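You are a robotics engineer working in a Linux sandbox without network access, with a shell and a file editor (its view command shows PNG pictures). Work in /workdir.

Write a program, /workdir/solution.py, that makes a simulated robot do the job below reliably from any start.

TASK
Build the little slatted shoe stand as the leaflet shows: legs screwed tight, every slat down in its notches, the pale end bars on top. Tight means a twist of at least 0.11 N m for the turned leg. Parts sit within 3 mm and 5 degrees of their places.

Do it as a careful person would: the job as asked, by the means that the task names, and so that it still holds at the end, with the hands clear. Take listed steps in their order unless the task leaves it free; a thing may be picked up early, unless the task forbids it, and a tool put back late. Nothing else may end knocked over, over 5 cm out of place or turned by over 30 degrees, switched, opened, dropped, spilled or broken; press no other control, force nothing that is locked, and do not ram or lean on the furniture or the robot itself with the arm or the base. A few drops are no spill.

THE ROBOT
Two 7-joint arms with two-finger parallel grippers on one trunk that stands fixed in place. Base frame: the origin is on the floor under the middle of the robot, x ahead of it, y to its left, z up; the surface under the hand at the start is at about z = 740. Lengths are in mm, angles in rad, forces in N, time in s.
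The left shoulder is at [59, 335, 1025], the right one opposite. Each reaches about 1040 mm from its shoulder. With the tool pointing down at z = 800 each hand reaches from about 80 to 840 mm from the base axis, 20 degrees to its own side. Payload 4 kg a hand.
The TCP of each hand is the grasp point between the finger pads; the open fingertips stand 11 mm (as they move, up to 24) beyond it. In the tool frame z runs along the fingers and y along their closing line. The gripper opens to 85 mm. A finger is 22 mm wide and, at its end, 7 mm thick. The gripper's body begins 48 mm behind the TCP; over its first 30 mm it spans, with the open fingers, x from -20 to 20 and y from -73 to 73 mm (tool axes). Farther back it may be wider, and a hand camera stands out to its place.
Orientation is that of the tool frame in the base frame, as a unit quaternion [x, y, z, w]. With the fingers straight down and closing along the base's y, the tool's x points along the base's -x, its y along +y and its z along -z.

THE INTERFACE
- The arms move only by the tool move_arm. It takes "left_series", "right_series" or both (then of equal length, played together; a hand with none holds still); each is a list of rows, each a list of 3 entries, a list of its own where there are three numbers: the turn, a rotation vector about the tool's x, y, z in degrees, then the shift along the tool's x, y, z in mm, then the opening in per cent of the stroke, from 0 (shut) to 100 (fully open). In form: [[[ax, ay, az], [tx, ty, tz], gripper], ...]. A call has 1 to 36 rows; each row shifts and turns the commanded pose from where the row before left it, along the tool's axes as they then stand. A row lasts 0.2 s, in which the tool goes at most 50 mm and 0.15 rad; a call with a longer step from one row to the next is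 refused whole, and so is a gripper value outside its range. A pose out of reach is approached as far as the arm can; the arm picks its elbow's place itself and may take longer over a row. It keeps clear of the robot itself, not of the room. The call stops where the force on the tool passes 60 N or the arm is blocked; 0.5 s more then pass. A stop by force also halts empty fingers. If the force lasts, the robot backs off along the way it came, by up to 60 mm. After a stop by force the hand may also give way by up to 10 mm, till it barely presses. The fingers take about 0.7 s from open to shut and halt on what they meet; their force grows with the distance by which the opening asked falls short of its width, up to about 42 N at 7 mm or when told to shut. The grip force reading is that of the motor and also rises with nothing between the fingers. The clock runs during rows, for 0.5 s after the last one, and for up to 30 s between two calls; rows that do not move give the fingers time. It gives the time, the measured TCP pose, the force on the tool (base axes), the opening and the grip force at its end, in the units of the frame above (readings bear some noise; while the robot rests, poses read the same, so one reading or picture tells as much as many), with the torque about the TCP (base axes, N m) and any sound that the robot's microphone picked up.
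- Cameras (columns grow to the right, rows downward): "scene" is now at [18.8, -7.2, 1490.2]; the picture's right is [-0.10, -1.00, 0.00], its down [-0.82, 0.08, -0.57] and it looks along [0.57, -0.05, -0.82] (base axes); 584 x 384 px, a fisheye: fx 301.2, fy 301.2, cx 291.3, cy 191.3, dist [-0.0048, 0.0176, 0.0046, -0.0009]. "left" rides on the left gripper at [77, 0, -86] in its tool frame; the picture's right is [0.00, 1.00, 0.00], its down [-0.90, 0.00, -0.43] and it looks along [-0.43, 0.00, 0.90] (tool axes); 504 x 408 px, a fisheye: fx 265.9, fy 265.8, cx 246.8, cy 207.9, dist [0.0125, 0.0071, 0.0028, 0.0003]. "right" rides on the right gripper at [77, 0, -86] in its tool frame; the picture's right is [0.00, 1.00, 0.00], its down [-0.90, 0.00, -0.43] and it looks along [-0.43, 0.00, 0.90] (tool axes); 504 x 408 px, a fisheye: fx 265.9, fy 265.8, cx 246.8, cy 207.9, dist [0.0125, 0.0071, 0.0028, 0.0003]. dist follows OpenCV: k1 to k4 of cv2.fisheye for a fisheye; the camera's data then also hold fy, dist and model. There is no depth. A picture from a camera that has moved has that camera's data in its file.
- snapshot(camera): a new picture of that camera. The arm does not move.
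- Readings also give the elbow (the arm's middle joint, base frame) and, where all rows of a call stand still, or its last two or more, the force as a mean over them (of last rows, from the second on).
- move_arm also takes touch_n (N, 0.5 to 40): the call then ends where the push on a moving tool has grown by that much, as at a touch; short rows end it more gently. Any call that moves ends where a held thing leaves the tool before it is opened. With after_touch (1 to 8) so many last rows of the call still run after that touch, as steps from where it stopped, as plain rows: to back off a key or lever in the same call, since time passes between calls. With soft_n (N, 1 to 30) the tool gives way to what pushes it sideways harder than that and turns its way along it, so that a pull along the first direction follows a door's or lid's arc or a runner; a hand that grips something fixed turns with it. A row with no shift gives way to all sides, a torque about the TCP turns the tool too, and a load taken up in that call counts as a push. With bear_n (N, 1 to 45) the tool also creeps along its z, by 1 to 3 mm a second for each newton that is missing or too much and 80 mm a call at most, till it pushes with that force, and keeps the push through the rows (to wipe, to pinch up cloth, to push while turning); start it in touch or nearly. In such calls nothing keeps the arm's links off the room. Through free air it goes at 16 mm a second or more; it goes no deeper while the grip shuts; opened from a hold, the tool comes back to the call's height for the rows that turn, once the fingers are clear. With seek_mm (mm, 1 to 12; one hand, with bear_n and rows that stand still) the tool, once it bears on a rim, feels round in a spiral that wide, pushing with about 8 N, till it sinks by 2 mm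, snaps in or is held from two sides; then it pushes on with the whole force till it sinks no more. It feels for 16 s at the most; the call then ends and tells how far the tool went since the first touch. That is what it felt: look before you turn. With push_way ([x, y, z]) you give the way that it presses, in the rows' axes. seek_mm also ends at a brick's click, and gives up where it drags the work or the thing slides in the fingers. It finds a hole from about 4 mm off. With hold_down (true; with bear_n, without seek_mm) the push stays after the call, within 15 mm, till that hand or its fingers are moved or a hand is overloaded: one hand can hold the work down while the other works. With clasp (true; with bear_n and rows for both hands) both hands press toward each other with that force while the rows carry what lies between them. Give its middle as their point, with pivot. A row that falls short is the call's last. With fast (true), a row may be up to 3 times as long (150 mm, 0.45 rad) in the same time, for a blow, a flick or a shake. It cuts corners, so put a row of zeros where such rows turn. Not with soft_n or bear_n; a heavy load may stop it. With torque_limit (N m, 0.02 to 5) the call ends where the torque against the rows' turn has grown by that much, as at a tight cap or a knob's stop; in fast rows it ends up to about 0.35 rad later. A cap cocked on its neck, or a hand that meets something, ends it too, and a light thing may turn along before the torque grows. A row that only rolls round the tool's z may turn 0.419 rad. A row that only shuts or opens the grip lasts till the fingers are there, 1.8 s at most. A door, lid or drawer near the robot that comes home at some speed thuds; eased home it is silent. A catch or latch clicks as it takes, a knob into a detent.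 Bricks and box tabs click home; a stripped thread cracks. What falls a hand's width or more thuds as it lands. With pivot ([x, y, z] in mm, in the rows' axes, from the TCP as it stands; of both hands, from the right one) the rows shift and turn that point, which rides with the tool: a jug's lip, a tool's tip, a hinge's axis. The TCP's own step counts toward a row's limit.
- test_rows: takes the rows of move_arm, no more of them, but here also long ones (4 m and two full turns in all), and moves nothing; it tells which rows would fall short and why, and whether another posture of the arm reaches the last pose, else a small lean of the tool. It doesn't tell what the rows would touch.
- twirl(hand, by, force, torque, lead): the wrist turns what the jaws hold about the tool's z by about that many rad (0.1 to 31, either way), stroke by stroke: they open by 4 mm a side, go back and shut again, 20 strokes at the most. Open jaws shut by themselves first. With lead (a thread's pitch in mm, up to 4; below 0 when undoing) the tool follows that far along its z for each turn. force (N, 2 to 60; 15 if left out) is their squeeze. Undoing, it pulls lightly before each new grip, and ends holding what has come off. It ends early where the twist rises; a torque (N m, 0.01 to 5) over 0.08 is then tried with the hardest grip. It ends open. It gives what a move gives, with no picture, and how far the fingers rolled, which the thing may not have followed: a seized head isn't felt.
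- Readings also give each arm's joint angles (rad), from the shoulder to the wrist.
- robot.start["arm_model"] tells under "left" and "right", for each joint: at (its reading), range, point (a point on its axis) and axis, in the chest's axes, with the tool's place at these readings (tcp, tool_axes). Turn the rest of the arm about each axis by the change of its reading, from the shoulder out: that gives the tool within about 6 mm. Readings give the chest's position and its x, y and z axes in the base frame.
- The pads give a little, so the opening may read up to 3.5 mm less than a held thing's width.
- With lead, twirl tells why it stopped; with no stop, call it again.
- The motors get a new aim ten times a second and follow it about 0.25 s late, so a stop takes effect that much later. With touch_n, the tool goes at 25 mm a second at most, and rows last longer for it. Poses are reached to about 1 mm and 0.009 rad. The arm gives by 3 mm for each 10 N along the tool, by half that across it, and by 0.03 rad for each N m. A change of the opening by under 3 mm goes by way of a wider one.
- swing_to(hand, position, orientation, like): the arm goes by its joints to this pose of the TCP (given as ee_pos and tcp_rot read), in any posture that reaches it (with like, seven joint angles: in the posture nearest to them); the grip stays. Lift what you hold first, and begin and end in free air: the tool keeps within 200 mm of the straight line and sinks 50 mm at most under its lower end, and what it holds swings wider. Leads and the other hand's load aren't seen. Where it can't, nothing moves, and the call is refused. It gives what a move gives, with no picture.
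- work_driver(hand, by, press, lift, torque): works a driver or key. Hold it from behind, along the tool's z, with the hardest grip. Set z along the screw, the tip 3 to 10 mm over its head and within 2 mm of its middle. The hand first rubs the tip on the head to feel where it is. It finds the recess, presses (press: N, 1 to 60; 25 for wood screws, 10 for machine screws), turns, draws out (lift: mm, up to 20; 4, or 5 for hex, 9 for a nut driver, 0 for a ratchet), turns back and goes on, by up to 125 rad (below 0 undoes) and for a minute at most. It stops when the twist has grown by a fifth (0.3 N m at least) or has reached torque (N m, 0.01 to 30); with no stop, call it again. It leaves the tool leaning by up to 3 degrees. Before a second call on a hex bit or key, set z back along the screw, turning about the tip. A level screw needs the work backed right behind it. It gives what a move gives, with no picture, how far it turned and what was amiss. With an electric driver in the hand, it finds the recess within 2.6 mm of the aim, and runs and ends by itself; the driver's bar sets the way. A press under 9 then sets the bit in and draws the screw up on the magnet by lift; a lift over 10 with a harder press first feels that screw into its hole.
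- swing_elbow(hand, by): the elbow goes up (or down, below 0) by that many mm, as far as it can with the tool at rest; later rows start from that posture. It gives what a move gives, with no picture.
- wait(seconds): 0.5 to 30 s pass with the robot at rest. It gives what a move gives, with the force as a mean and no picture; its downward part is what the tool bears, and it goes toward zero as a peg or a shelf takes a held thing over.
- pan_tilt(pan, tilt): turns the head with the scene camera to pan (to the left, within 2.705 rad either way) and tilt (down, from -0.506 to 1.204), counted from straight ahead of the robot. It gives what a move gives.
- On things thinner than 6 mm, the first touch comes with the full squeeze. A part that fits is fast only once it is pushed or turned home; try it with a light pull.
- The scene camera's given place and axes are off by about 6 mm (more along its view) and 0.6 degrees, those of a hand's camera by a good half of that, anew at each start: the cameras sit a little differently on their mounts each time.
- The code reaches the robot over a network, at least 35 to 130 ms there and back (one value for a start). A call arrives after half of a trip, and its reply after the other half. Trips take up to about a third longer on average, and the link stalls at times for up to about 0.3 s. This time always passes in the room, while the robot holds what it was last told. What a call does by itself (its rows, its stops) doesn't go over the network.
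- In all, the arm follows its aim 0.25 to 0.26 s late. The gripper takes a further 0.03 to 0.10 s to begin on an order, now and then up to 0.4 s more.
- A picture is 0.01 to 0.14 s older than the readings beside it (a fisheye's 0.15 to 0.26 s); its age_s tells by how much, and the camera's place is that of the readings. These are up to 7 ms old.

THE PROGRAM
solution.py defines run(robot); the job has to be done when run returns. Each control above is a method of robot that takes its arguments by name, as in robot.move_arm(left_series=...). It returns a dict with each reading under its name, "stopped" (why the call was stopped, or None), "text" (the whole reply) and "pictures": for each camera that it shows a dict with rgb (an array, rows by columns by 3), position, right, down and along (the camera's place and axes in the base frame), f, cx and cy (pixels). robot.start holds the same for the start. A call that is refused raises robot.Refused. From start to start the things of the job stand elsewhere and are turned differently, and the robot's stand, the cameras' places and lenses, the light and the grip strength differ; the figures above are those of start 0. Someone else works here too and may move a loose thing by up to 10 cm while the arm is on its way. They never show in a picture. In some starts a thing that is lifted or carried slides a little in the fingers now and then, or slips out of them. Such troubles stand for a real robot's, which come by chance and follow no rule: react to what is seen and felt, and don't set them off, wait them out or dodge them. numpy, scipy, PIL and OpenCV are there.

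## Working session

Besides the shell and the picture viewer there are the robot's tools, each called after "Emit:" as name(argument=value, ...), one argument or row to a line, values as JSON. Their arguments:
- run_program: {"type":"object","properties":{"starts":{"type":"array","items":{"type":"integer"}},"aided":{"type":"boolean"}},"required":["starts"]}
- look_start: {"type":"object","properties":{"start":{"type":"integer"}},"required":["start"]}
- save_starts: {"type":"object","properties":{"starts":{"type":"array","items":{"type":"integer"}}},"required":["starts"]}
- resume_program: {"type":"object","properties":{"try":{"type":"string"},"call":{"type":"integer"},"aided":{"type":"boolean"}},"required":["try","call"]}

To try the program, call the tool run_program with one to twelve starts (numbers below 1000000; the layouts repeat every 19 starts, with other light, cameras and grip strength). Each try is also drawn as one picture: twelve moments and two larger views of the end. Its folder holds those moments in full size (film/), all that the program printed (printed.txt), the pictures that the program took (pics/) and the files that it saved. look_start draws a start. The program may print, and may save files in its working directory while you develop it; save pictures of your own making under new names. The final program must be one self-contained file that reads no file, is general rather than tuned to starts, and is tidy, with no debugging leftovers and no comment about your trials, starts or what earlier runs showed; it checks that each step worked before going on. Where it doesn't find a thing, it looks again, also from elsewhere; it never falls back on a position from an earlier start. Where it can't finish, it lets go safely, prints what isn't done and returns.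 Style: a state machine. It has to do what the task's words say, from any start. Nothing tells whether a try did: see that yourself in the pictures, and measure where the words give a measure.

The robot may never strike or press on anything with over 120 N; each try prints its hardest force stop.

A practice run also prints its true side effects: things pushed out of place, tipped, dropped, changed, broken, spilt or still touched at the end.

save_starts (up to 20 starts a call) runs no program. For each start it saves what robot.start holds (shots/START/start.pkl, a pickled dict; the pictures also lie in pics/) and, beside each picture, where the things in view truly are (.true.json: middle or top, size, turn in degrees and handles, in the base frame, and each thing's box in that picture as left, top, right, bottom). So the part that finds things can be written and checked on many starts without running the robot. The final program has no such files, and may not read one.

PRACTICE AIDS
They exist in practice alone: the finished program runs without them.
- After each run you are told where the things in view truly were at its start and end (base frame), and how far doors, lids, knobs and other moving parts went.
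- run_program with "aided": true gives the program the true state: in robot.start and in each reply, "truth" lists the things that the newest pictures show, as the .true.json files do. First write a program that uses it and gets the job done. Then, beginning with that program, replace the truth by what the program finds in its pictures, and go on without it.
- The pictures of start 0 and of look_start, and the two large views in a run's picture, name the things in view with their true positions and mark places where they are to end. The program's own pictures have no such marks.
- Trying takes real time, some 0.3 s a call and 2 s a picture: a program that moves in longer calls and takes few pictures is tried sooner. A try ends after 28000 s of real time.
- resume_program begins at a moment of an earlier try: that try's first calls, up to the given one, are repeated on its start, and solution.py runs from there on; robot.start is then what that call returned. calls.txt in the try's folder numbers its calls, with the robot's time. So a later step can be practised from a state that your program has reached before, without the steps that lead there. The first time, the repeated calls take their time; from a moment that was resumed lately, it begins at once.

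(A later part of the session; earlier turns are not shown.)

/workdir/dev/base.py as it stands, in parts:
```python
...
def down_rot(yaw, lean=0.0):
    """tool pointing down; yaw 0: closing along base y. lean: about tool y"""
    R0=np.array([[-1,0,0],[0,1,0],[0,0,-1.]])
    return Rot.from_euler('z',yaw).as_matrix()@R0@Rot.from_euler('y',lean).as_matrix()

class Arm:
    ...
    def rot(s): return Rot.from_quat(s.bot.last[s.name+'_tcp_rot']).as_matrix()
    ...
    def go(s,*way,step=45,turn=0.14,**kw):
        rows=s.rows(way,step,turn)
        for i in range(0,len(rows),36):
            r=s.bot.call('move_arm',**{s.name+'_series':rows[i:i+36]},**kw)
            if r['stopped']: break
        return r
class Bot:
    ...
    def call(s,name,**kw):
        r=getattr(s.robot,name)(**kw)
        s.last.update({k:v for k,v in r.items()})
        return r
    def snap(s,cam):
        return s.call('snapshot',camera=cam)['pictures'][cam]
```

View /workdir/view/m1.png

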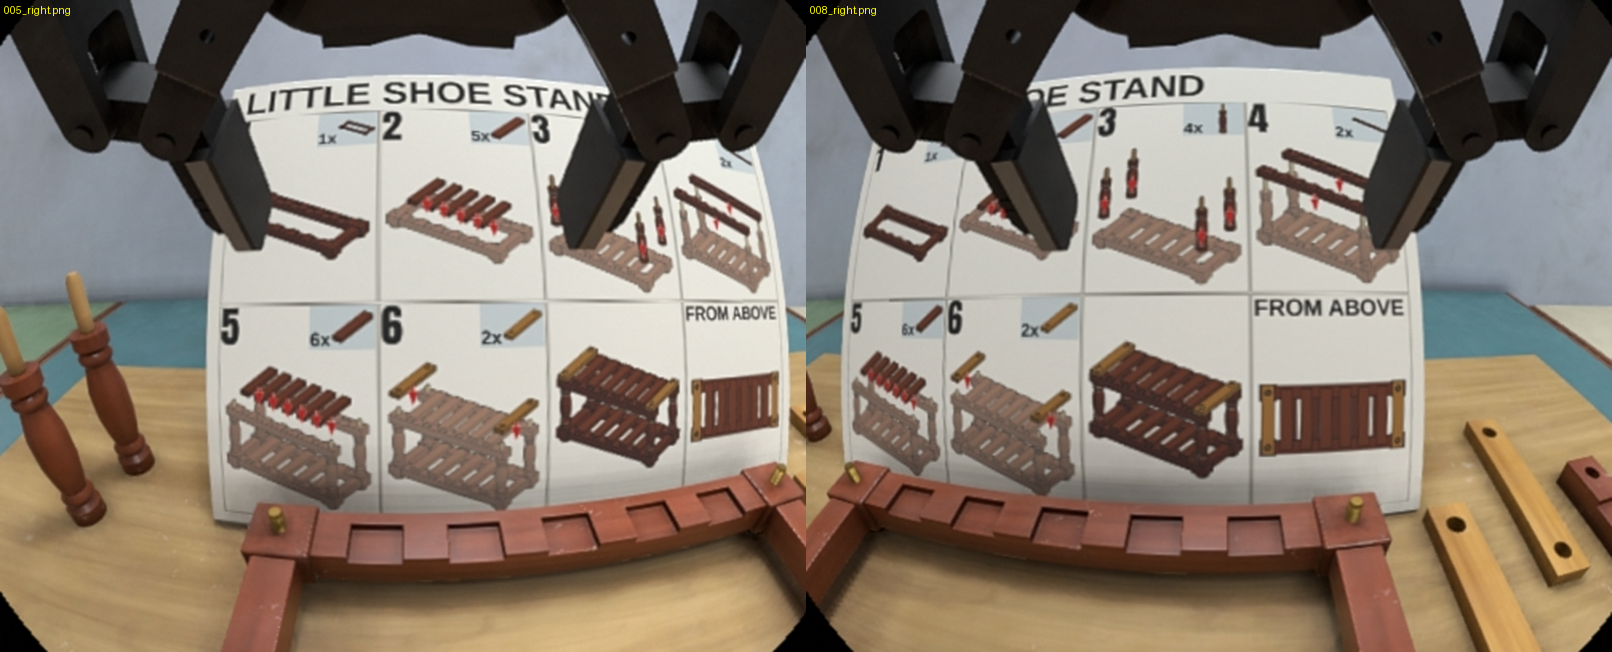

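View /workdir/view/m2.png

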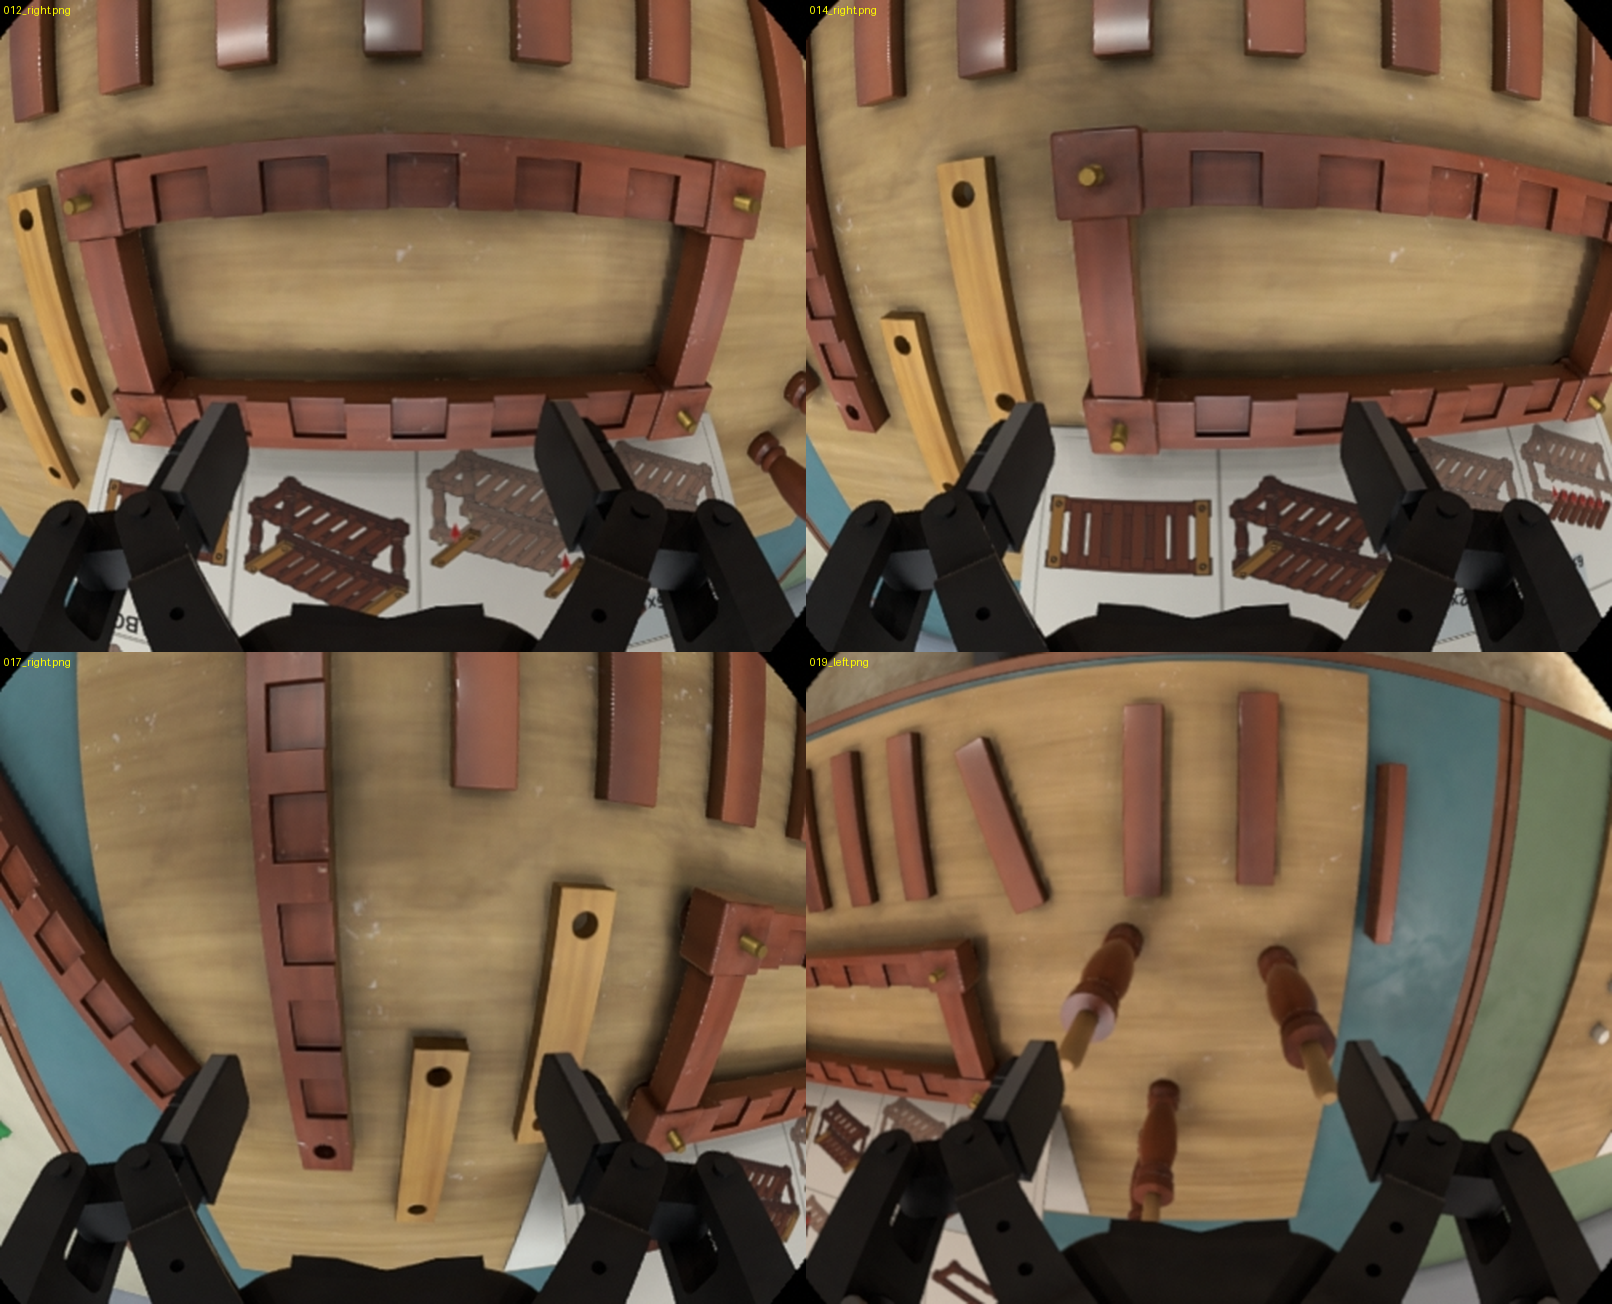

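```bash
cd /workdir; cat >> dev/base.py <<'EOF'
class Rec:
    """development recorder"""
    def __init__(s,robot):
        s.robot=robot; s.start=robot.start; s.Refused=robot.Refused; s.log=[('start',{},robot.start)]
    def __getattr__(s,name):
        def f(**kw):
            r=getattr(s.robot,name)(**kw); s.log.append((name,kw,r)); return r
        return f
    def save(s): pickle.dump(s.log,open('log.pkl','wb'))
EOF
cat > dev/e2.py <<'EOF'
def run(robot):
    rec=Rec(robot)
    try: main(rec)
    finally: rec.save()
def main(robot):
    b=Bot(robot); L,R=b.L,b.R
    def look(A,p,yaw,lean=0,roll=0):
        Rm=down_rot(np.radians(yaw),np.radians(lean))@Rot.from_euler('x',np.radians(roll)).as_matrix()
        r=A.go((p,Rm))
        def err(): return np.round(A.pos-p,1),np.round(np.degrees(Rot.from_matrix(A.rot@Rm.T).as_rotvec()),2)
        e1=err(); b.call('wait',seconds=0.5); e2=err()
        print(A.name,p,yaw,lean,roll,r['stopped'],*e1,*e2,b.last[A.name+'_joint angles'])
        b.snap(A.name)
    L.go(([450,400,1100],down_rot(0)))
    look(R,[620,-30,900],0); look(R,[620,-30,900],0); look(R,[620,-30,900],0)
    look(R,[640,-130,850],0); look(R,[640,80,850],0); look(R,[560,-30,850],0,-25)
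    look(R,[600,-30,900],0,0,25); look(R,[600,-30,900],0,0,-25)
    look(R,[600,-30,900],45);look(R,[600,-30,900],90); look(R,[600,-130,850],90);look(R,[600,80,850],90)
    look(R,[600,-30,900],135); look(R,[560,-30,900],180); look(R,[520,-30,900],180,-20)
    look(R,[560,-350,900],180); look(R,[560,-370,850],90); look(R,[650,-370,830],0); look(R,[500,-370,830],0); look(R,[700,-250,830],0)
    look(R,[450,-400,1100],0)
    look(L,[620,-30,1000],0)
    look(L,[620,-30,900],0); look(L,[600,-30,900],-45); look(L,[600,-30,900],-90); look(L,[560,-30,900],-180); look(L,[600,-30,900],-90,-25)
    look(L,[500,100,1000],-90); look(L,[500,300,1000],0);  look(L,[480,330,900],0,-35); look(L,[600,330,1000],0)
    look(L,[450,400,1100],0)
    b.snap('scene')
EOF
cat dev/base.py dev/e2.py > solution.py
```

```text
(no output)
```

Emit:
run_program(
  starts=[0],
)

```text
start 0: the program ran to its end; ended at 97 s after 98 calls; force stops 0; side effects: none; picture: runs/003_start0/film.png
truly, at the start (base frame, mm): notched rail middle [541.0, -368.0, 760.0], turned 0.0 degrees; pale end bar middle [621.0, -242.0, 755.0], turned 0.0 degrees; notched rail middle [546.0, -516.0, 758.0], turned 31.0 degrees; pale end bar middle [703.0, -310.0, 755.0], turned -4.0 degrees; slat middle [438.0, 368.0, 756.0], turned -90.0 degrees; slat middle [446.0, 292.0, 756.0], turned 88.0 degrees; slat middle [478.0, 466.0, 753.0], turned -89.0 degrees; slat middle [455.0, 186.0, 756.0], turned -73.0 degrees; slat middle [438.0, 104.0, 756.0], turned -90.0 degrees; slat middle [438.0, 38.0, 756.0], turned -90.0 degrees; slat middle [438.0, -28.0, 756.0], turned -90.0 degrees; slat middle [438.0, -94.0, 756.0], turned -90.0 degrees; slat middle [438.0, -160.0, 756.0], turned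 -90.0 degrees; slat middle [438.0, -226.0, 756.0], turned -90.0 degrees; slat middle [438.0, -292.0, 756.0], turned -90.0 degrees; turned leg middle [567.0, 388.0, 828.0], turned -150.0 degrees
truly, at the end (base frame, mm): notched rail middle [541.0, -368.0, 760.0], turned 0.0 degrees; pale end bar middle [621.0, -242.0, 755.0], turned 0.0 degrees; notched rail middle [546.0, -516.0, 758.0], turned 31.0 degrees; pale end bar middle [703.0, -310.0, 755.0], turned -4.0 degrees; slat middle [438.0, 368.0, 756.0], turned -90.0 degrees; slat middle [446.0, 292.0, 756.0], turned 88.0 degrees; slat middle [478.0, 466.0, 753.0], turned -89.0 degrees; slat middle [455.0, 186.0, 756.0], turned -73.0 degrees; slat middle [438.0, 104.0, 756.0], turned -90.0 degrees; slat middle [438.0, 38.0, 756.0], turned -90.0 degrees; slat middle [438.0, -28.0, 756.0], turned -90.0 degrees; slat middle [438.0, -94.0, 756.0], turned -90.0 degrees; slat middle [438.0, -160.0, 756.0], turned -90.0 degrees; slat middle [438.0, -226.0, 756.0], turned -90.0 degrees; slat middle [438.0, -292.0, 756.0], turned -90.0 degrees; turned leg middle [567.0, 388.0, 828.0], turned -150.0 degrees
8   0.08 -29.74] [ 38.9 325.8  46.1] [  0.08   0.08 -29.74] [0.094, 1.459, -1.969, 1.038, 1.677, 1.969, 3.058]
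right [650, -370, 830] 0 0 0 None [-1.2 -0.4  0.8] [ 0.23  0.11 -0.11] [-1.1 -0.1  1.1] [ 0.11  0.   -0.11] [-0.56, 1.443, -1.693, 1.211, 1.491, 1.728, 2.475]
right [500, -370, 830] 0 0 0 None [ 1.6 -2.1  0.6] [ 0.11  0.11 -0.11] [ 1.7 -2.1  0.7] [ 0.11  0.   -0.11] [-0.799, 1.438, -1.758, 1.792, 1.396, 1.721, 2.121]
right [700, -250, 830] 0 0 0 None [-0.6 -0.7 -0.7] [-0.23  0.11  0.  ] [-0.7 -0.6 -0.8] [-0.23  0.11  0.  ] [-0.253, 1.436, -1.649, 0.927, 1.511, 1.717, 2.457]
right [450, -400, 1100] 0 0 0 None [-1.4  1.  -1. ] [-0.11 -0.11  0.11] [-0.5 -0.4 -1.1] [-0.11  0.    0.11] [-1.0, 0.778, -1.782, 1.438, 0.787, 1.813, 2.517]
left [620, -30, 1000] 0 0 0 None [-0.9  1.3 -1.6] [0.23 0.34 0.11] [-0.7  1.5 -1.4] [0.23 0.23 0.11] [0.475, 1.066, -0.679, 0.335, 0.602, 1.812, 2.45]
left [620, -30, 900] 0 0 0 None [ 0.9  1.6 -0.3] [ 0.11 -0.11  0.11] [ 0.6  1.3 -0.8] [0.   0.   0.11] [0.38, 1.077, -0.679, 0.693, 0.588, 1.497, 2.346]
left [600, -30, 900] -45 0 0 None [-0.4 -1.2 -0.5] [-0.19 -0.17 -0.39] [-0.3 -0.8 -0.9] [-0.19 -0.17 -0.18] [0.33, 1.065, -0.834, 0.812, 0.709, 1.477, 3.03]
left [600, -30, 900] -90 0 0 None [-0.3 -0.4 -0.7] [-0.    0.16 32.61] [-0.4 -0.4 -0.7] [-0.08  0.08 32.2 ] [0.269, 1.389, -1.829, 0.799, 1.616, 1.881, 3.065]
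left [560, -30, 900] -180 0 0 None [39.6 -0.5 -0.7] [  0.14   0.14 122.2 ] [39.6 -0.5 -0.7] [  0.14   0.14 122.1 ] [0.269, 1.389, -1.829, 0.799, 1.616, 1.881, 3.065]
left [600, -30, 900] -90 -25 0 None [-0.4  0.7 -0.3] [23.62  6.65 31.12] [-0.5  0.7 -0.6] [23.62  6.81 31.09] [0.25, 1.375, -1.787, 0.827, 1.571, 1.848, 3.061]
left [500, 100, 1000] -90 0 0 None [  92.9 -120.4  -94.2] [-0.74 -0.25 30.1 ] [  92.9 -120.5  -94.4] [-0.74 -0.08 30.15] [0.223, 1.375, -1.813, 0.881, 1.571, 1.869, 3.058]
left [500, 300, 1000] 0 0 0 None [-0.1  3.  -1. ] [-0.23  0.23  0.23] [-0.1  2.8 -0.9] [-0.23  0.23  0.23] [-0.67, 1.031, -1.768, 1.546, 1.023, 1.752, 2.155]
left [480, 330, 900] 0 -35 0 None [ 3.4 -3.2  0.3] [ 0.47  0.09 -0.33] [ 3.6 -3.3  0.2] [ 0.36  0.09 -0.37] [-0.927, 1.038, -1.688, 2.391, 1.756, 1.239, 1.515]
left [600, 330, 1000] 0 0 0 None [-1.7  0.2 -0.6] [-0.46  0.    0.  ] [-1.8  0.3 -0.4] [-0.34 -0.11  0.  ] [-0.55, 1.025, -1.539, 1.18, 1.047, 1.742, 2.473]
left [450, 400, 1100] 0 0 0 None [-1.7 -0.1  0.2] [ 0.11 -0.34  0.  ] [-0.7 -0.6 -0.4] [ 0.   -0.11  0.  ] [-1.002, 0.777, -1.784, 1.44, 0.785, 1.813, 2.513]
```

```bash
cd /workdir; head -18 runs/003_start0/printed.txt; ls runs/003_start0; python3 - <<'EOF'
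import pickle,numpy as np
from scipy.spatial.transform import Rotation as Rot
np.set_printoptions(precision=3,suppress=True,linewidth=200)
log=pickle.load(open('runs/003_start0/log.pkl','rb'))
last={}
k=0
for n,kw,r in log:
    last.update(r)
    if n=='snapshot' and kw['camera']!='scene':
        c=kw['camera'];p=r['pictures'][c]
        R=Rot.from_quat(last[c+'_tcp_rot']).as_matrix(); t=np.array(last[c+'_ee_pos'])
        C=np.array([p['right'],p['down'],p['along']]).T
        print(k,c,R.T@(p['position']-t),np.degrees(Rot.from_matrix(R.T@C).as_euler('ZYX')),p['age_s']); k+=1
for n,kw,r in log:
    if n=='move_arm' and ('short' in r['text'] or 'reach' in r['text']): print(r['stopped'],[l for l in r['text'].split('\n') if not l.startswith(('left_','right_','chest','head'))]); 
EOF
```

```text
right [620, -30, 900] 0 0 0 None [-1.5 -0.7 -0.3] [0. 0. 0.] [-1.7 -0.6 -0.6] [0. 0. 0.] [0.274, 0.969, -0.593, 0.908, 0.489, 1.379, 2.403]
right [620, -30, 900] 0 0 0 None [ 0.3  0.3 -0.4] [0. 0. 0.] [ 0.3  0.3 -0.6] [0. 0. 0.] [0.276, 0.974, -0.592, 0.895, 0.489, 1.386, 2.407]
right [620, -30, 900] 0 0 0 None [0.3 0.6 0.8] [0. 0. 0.] [0.3 0.6 0.7] [0. 0. 0.] [0.278, 0.974, -0.592, 0.894, 0.489, 1.388, 2.407]
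right [640, -130, 850] 0 0 0 None [ 0.1 -0.7  0.3] [0.23 0.   0.11] [ 0.2 -0.8  0.3] [0. 0. 0.] [0.077, 0.97, -0.59, 1.091, 0.511, 1.218, 2.512]
right [640, 80, 850] 0 0 0 None [0.5 1.4 2. ] [-0.11  0.11  0.  ] [0.9 1.1 2.5] [0. 0. 0.] [0.545, 1.267, -0.534, 0.328, 0.506, 1.588, 2.433]
right [560, -30, 850] 0 -25 0 None [-0.2  0.2 -2.9] [ 0.02  0.04 -0.11] [-0.1  0.1 -2.7] [ 0.02  0.04 -0.11] [0.522, 0.684, -0.244, 1.712, 0.857, 0.576, 1.759]
right [600, -30, 900] 0 0 25 None [1.3 0.  0.7] [-0.07 -0.22  0.05] [1.2 0.1 0.4] [-0.07 -0.22  0.05] [0.667, 1.119, -0.017, 0.543, 0.361, 1.752, 2.48]
right [600, -30, 900] 0 0 -25 None [-1.5  0.6  0.2] [0.07 0.2  0.16] [-1.1 -0.4  0.2] [0.07 0.31 0.19] [0.061, 0.813, -0.464, 1.293, -0.096, 0.934, 2.829]
right [600, -30, 900] 45 0 0 None [ 0.3 -0.9 -0.6] [ 0.04 -0.11  0.03] [ 0.3 -0.8 -0.7] [ 0.04 -0.11  0.03] [0.194, 0.984, -0.815, 0.998, 0.665, 1.388, 3.063]
right [600, -30, 900] 90 0 0 None [-0.2 -0.4 -0.1] [  0.25   0.08 -30.25] [-0.1 -0.3  0. ] [  0.08   0.08 -30.25] [0.117, 1.419, -1.895, 0.991, 1.618, 1.922, 3.058]
right [600, -130, 850] 90 0 0 None [-0.2 97.6 49. ] [  0.25   0.08 -30.25] [ 0.  97.4 49.2] [  0.08   0.08 -30.25] [0.119, 1.438, -1.936, 0.998, 1.656, 1.946, 3.058]
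right [600, 80, 850] 90 0 0 None [   0.  -112.4   47.9] [  0.08   0.08 -30.25] [   0.  -112.4   48. ] [  0.08   0.08 -30.25] [0.119, 1.44, -1.936, 1.0, 1.656, 1.946, 3.056]
right [600, -30, 900] 135 0 0 None [ 0.  -2.4 -2. ] [ 5.000e-02  1.100e-01 -7.525e+01] [ 0.  -2.4 -2. ] [ 5.000e-02  1.100e-01 -7.525e+01] [0.119, 1.44, -1.936, 1.0, 1.656, 1.946, 3.056]
right [560, -30, 900] 180 0 0 None [40.  -2.4 -2. ] [   0.      0.14 -120.25] [40.  -2.3 -2. ] [   0.      0.14 -120.25] [0.119, 1.44, -1.936, 1.0, 1.656, 1.946, 3.056]
right [520, -30, 900] 180 -20 0 None [80.  -2.3 -2. ] [ -20.95  -11.9  -118.81] [80.  -2.4 -2. ] [ -20.95  -11.9  -118.81] [0.119, 1.44, -1.936, 1.0, 1.656, 1.946, 3.056]
right [560, -350, 900] 180 0 0 None [ 40.  317.6  -2. ] [   0.      0.14 -120.25] [ 40.  317.6  -2. ] [   0.      0.14 -120.25] [0.119, 1.44, -1.936, 1.0, 1.656, 1.946, 3.056]
right [560, -370, 850] 90 0 0 None [ 38.8 325.9  46. ] [  0.08   0.08 -29.74] [ 38.9 325.8  46.1] [  0.08   0.08 -29.74] [0.094, 1.459, -1.969, 1.038, 1.677, 1.969, 3.058]
right [650, -370, 830] 0 0 0 None [-1.2 -0.4  0.8] [ 0.23  0.11 -0.11] [-1.1 -0.1  1.1] [ 0.11  0.   -0.11] [-0.56, 1.443, -1.693, 1.211, 1.491, 1.728, 2.475]
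calls.txt
film
film.png
log.pkl
pics
printed.txt
solution.py
0 right [ 76.1   0.  -86. ] [ 90.101  -0.035 -25.596] 0.157
1 right [ 76.    0.2 -85.8] [ 90.104  -0.033 -25.581] 0.17
2 right [ 76.1  -0.4 -85.5] [ 90.109  -0.032 -25.594] 0.155
3 right [ 76.2  -0.1 -85.8] [ 90.092  -0.045 -25.581] 0.161
4 right [ 76.2  -0.2 -85.7] [ 90.092  -0.03  -25.596] 0.164
5 right [ 76.709   0.013 -85.447] [ 90.209  -0.036 -25.674] 0.164
6 right [ 75.966   0.06  -85.696] [ 90.202  -0.062 -25.491] 0.163
7 right [ 76.34   -0.185 -85.633] [ 90.05   -0.05  -25.653] 0.16
8 right [ 76.21   -0.735 -85.64 ] [ 90.12   -0.057 -25.532] 0.171
9 right [ 76.604  -0.36  -85.677] [ 90.204  -0.151 -25.591] 0.186
10 right [ 76.381  -0.346 -85.577] [ 90.209  -0.155 -25.594] 0.17
11 right [ 76.604  -0.36  -85.577] [ 90.216  -0.149 -25.578] 0.175
12 right [ 76.604  -0.36  -85.577] [ 90.216  -0.149 -25.576] 0.183
13 right [ 76.69   -0.41  -85.577] [ 90.216  -0.146 -25.576] 0.178
14 right [ 76.604  -0.36  -85.577] [ 90.216  -0.146 -25.576] 0.173
15 right [ 76.604  -0.36  -85.577] [ 90.216  -0.146 -25.576] 0.181
16 right [ 76.555  -0.568 -85.978] [ 90.227  -0.152 -25.523] 0.176
17 right [ 76.3     0.119 -85.7  ] [ 90.097  -0.027 -25.545] 0.171
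18 right [ 76.1     0.019 -85.8  ] [ 90.115  -0.051 -25.551] 0.175
19 right [ 76.172   0.056 -85.849] [ 90.155  -0.031 -25.619] 0.181
20 right [ 76.1   -0.02 -85.9 ] [ 90.149  -0.025 -25.617] 0.176
21 left [ 76.543  -0.405 -85.297] [ 90.165   0.001 -25.57 ] 0.178
22 left [ 76.6    -0.147 -85.4  ] [ 90.181  -0.028 -25.632] 0.174
23 left [ 76.128  -0.123 -85.541] [ 90.131   0.068 -25.494] 0.198
24 left [ 76.269  -0.163 -85.674] [ 90.201   0.022 -25.536] 0.168
25 left [ 76.504  -0.326 -85.54 ] [ 90.098   0.075 -25.632] 0.176
26 left [ 76.501  -0.136 -85.373] [ 90.087   0.139 -25.599] 0.195
27 left [ 76.708  -0.08  -85.477] [ 90.155   0.131 -25.583] 0.183
28 left [ 76.541   0.064 -85.095] [ 90.204   0.007 -25.646] 0.189
29 left [ 77.075  -0.36  -85.258] [ 90.047  -0.105 -25.582] 0.186
30 left [ 76.629  -0.513 -85.552] [ 90.145   0.024 -25.599] 0.19
31 left [ 76.729  -0.2   -85.654] [ 90.108  -0.024 -25.564] 0.197
None ['time: 32.9', 'right hand out of reach, approached as far as the arm can: row 3 (row 3: joint 7 at its end (1 is at the shoulder); short by 1.0 mm and 0.14 rad)', "right joints allow a turn about the tool's z of: [6.109, 0.0]"]
None ['time: 35.0', 'right hand out of reach, approached as far as the arm can: row 1 (row 1: joint 7 at its end (1 is at the shoulder); short by 25.0 mm and 0.14 rad)', "right joints allow a turn about the tool's z of: [6.109, 0.0]"]
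None ['time: 37.1', 'right hand out of reach, approached as far as the arm can: row 1 (row 1: joint 7 at its end (1 is at the shoulder); short by 29.0 mm and 0.14 rad)', "right joints allow a turn about the tool's z of: [6.109, 0.0]"]
None ['time: 39.2', 'right hand out of reach, approached as far as the arm can: row 1 (row 1: joint 7 at its end (1 is at the shoulder); short by 0.0 mm and 0.14 rad)', "right joints allow a turn about the tool's z of: [6.109, 0.0]"]
None ['time: 41.2', 'right hand out of reach, approached as far as the arm can: row 1 (row 1: joint 7 at its end (1 is at the shoulder); short by 3.0 mm and 0.14 rad)', "right joints allow a turn about the tool's z of: [6.109, 0.0]"]
None ['time: 43.3', 'right hand out of reach, approached as far as the arm can: row 1 (row 1: joint 7 at its end (1 is at the shoulder); short by 6.0 mm and 0.14 rad)', "right joints allow a turn about the tool's z of: [6.109, 0.0]"]
None ['time: 45.4', 'right hand out of reach, approached as far as the arm can: row 1 (row 1: joint 7 at its end (1 is at the shoulder); short by 22.0 mm and 0.14 rad)', "right joints allow a turn about the tool's z of: [6.109, 0.0]"]
None ['time: 47.5', 'right hand out of reach, approached as far as the arm can: row 1 (row 1: joint 7 at its end (1 is at the shoulder); short by 29.0 mm and 0.052 rad)', "right joints allow a turn about the tool's z of: [6.109, 0.0]"]
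None ['time: 75.8', 'left hand out of reach, approached as far as the arm can: row 3 (row 3: joint 7 at its end (1 is at the shoulder); short by 1.0 mm and 0.122 rad)', "left joints allow a turn about the tool's z of: [0.0, -6.109]"]
None ['time: 77.8', 'left hand out of reach, approached as far as the arm can: row 1 (row 1: joint 7 at its end (1 is at the shoulder); short by 2.0 mm and 0.14 rad)', "left joints allow a turn about the tool's z of: [0.0, -6.109]"]
None ['time: 79.9', 'left hand out of reach, approached as far as the arm can: row 1 (row 1: joint 7 at its end (1 is at the shoulder); short by 1.0 mm and 0.105 rad)', "left joints allow a turn about the tool's z of: [0.0, -6.109]"]
None ['time: 82.0', 'left hand out of reach, approached as far as the arm can: row 1 (row 1: joint 7 at its end (1 is at the shoulder); short by 27.0 mm and 0.087 rad)', "left joints allow a turn about the tool's z of: [0.0, -6.109]"]
```

```bash
cd /workdir; cat > dev/tk.py <<'EOF'
import numpy as np, cv2, pickle, json
from scipy.spatial.transform import Rotation as Rot
np.set_printoptions(precision=2,suppress=True,linewidth=200)
class Cam:
    def __init__(s,p):
        s.rgb=p['rgb']; s.t=np.array(p['position'],float)
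        M=np.array([p['right'],p['down'],p['along']],float).T
        u,_,vt=np.linalg.svd(M); s.R=u@vt
        s.f=np.array([p['f'],p['fy']]); s.c=np.array([p['cx'],p['cy']]); s.k=np.array(p['dist'])
        s.R0,s.t0=s.R.copy(),s.t.copy()
    def corr(s,d):
        s.R=s.R0@Rot.from_rotvec(d[3:]).as_matrix(); s.t=s.t0+s.R0@d[:3]; return s
    def proj(s,P):
        q=(np.asarray(P,float)-s.t)@s.R
        r=np.hypot(q[...,0],q[...,1]); th=np.arctan2(r,q[...,2]); t2=th*th
        d=th*(1+t2*(s.k[0]+t2*(s.k[1]+t2*(s.k[2]+t2*s.k[3]))))
        return q[...,:2]*(d/np.maximum(r,1e-9))[...,None]*s.f+s.c
    def ray(s,uv):
        m=(np.asarray(uv,float)-s.c)/s.f; d=np.linalg.norm(m,axis=-1); th=d.copy()
        for _ in range(8):
            t2=th*th; th=d/(1+t2*(s.k[0]+t2*(s.k[1]+t2*(s.k[2]+t2*s.k[3]))))
        q=np.concatenate([m*(np.sin(th)/np.maximum(d,1e-9))[...,None],np.cos(th)[...,None]],-1)
        return q@s.R.T
    def plane(s,uv,z):
        r=s.ray(uv); return s.t+r*((z-s.t[2])/r[...,2])[...,None]
    def top(s,x0,x1,y0,y1,z,res):
        X,Y=np.meshgrid(np.arange(x1,x0,-res),np.arange(y1,y0,-res),indexing='ij')
        uv=s.proj(np.stack([X,Y,np.full_like(X,z,dtype=float)],-1)).astype(np.float32)
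        return cv2.remap(s.rgb,uv[...,0],uv[...,1],cv2.INTER_CUBIC)
def load(run):
    log=pickle.load(open(f'/workdir/runs/{run}/log.pkl','rb')); last={}; out=[]
    for n,kw,r in log:
        last.update(r)
        if n=='snapshot':
            c=kw['camera']; C=Cam(r['pictures'][c]); C.name=c; C.read=dict(last); out.append(C)
    return out
def tri(cams,uvs):
    A=np.zeros((3,3));b=np.zeros(3)
    for c,uv in zip(cams,uvs):
        r=c.ray(np.array(uv,float)); M=np.eye(3)-np.outer(r,r); A+=M; b+=M@c.t
    return np.linalg.solve(A,b)
def save(name,im): cv2.imwrite('/workdir/view/'+name,cv2.cvtColor(im,cv2.COLOR_RGB2BGR))
def zoom(im,k): return cv2.resize(im,None,fx=k,fy=k,interpolation=cv2.INTER_CUBIC)
def grid(im,k,x0=0,y0=0,st=20):
    im=im.copy()
    for x in range(-(-x0//st)*st,x0+im.shape[1]//k,st):
        X=int((x-x0+.5)*k); cv2.line(im,(X,0),(X,8),(255,255,0),1); cv2.putText(im,str(x),(X-10,20),0,.35,(255,255,0))
    for y in range(-(-y0//st)*st,y0+im.shape[0]//k,st):
        Y=int((y-y0+.5)*k); cv2.line(im,(0,Y),(8,Y),(255,255,0),1); cv2.putText(im,str(y),(10,Y+4),0,.35,(255,255,0))
    return im
EOF
python3 - <<'EOF'
import sys; sys.path.insert(0,'dev')
from tk import *
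C=load('003_start0')
def blobs(c):
    lab=cv2.cvtColor(c.rgb,cv2.COLOR_RGB2LAB).astype(float)
    return lab
a=zoom(C[3].rgb[0:300,120:420],3); b=zoom(C[5].rgb[100:400,0:300],3)
save('m.png',np.hstack([grid(a,3,120,0),grid(b,3,0,100)]))
EOF
```

```text
(no output)
```

View /workdir/view/m.png

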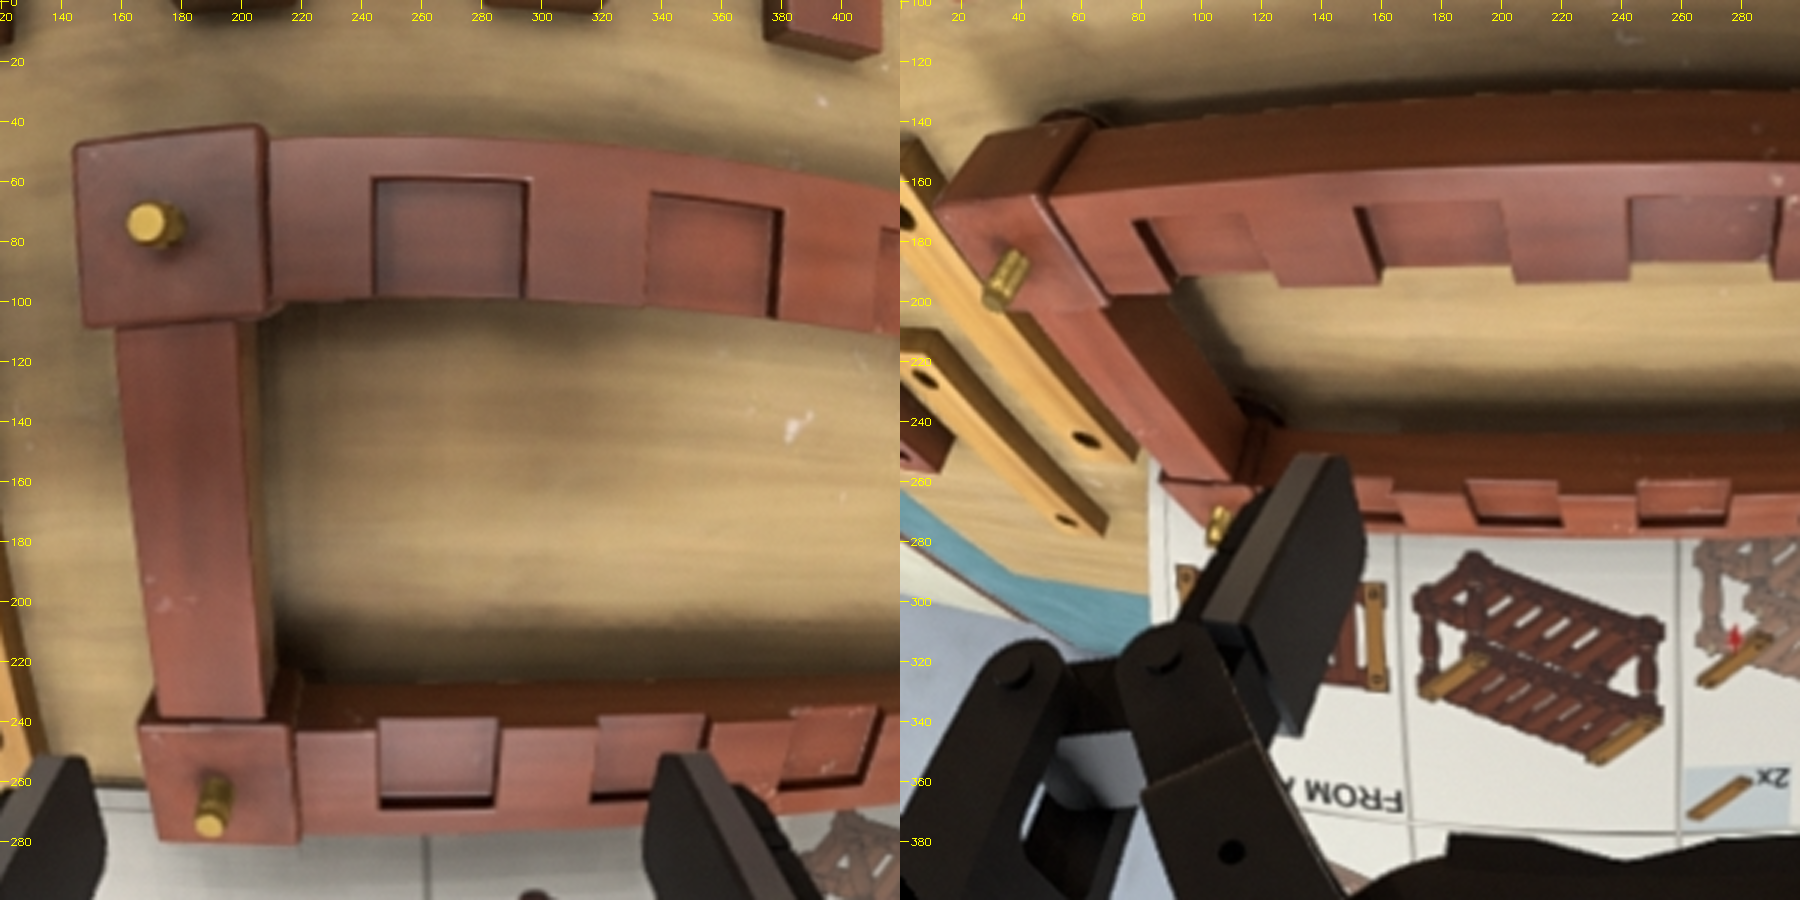

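```bash
cd /workdir; python3 - <<'EOF'
import sys; sys.path.insert(0,'dev')
from tk import *
C=load('003_start0')
cs=[C[3],C[5]]
for n,a,b in [('stud top',(168.3,74.3),(32,199.5)),('stud foot',(175,75),(38,185)),('pocket',(243.3,58.3),(76.5,172.5)),('pocket inner',(243.5,98),(89,197)),('block o',(144,47),(12,167)),('block i',(207,105),(68,202)),('rail edge',(209,46),(50,165)),('far stud',(189,274),(105,279))]:
    print(n,tri(cs,[a,b]))
for z in [792]:
    ims=[C[i].top(520,740,-220,160,z,0.25) for i in [0,22]]
    save('m.png',np.vstack(ims))
EOF
```

```text
stud top [ 554.95 -169.74  801.87]
stud foot [ 554.27 -170.06  789.86]
pocket [ 547.06 -132.87  788.05]
pocket inner [ 568.67 -133.15  788.99]
block o [ 536.96 -187.15  788.19]
block i [ 572.01 -152.85  790.1 ]
rail edge [ 539.61 -151.06  787.54]
far stud [ 678.47 -170.64  799.17]
```

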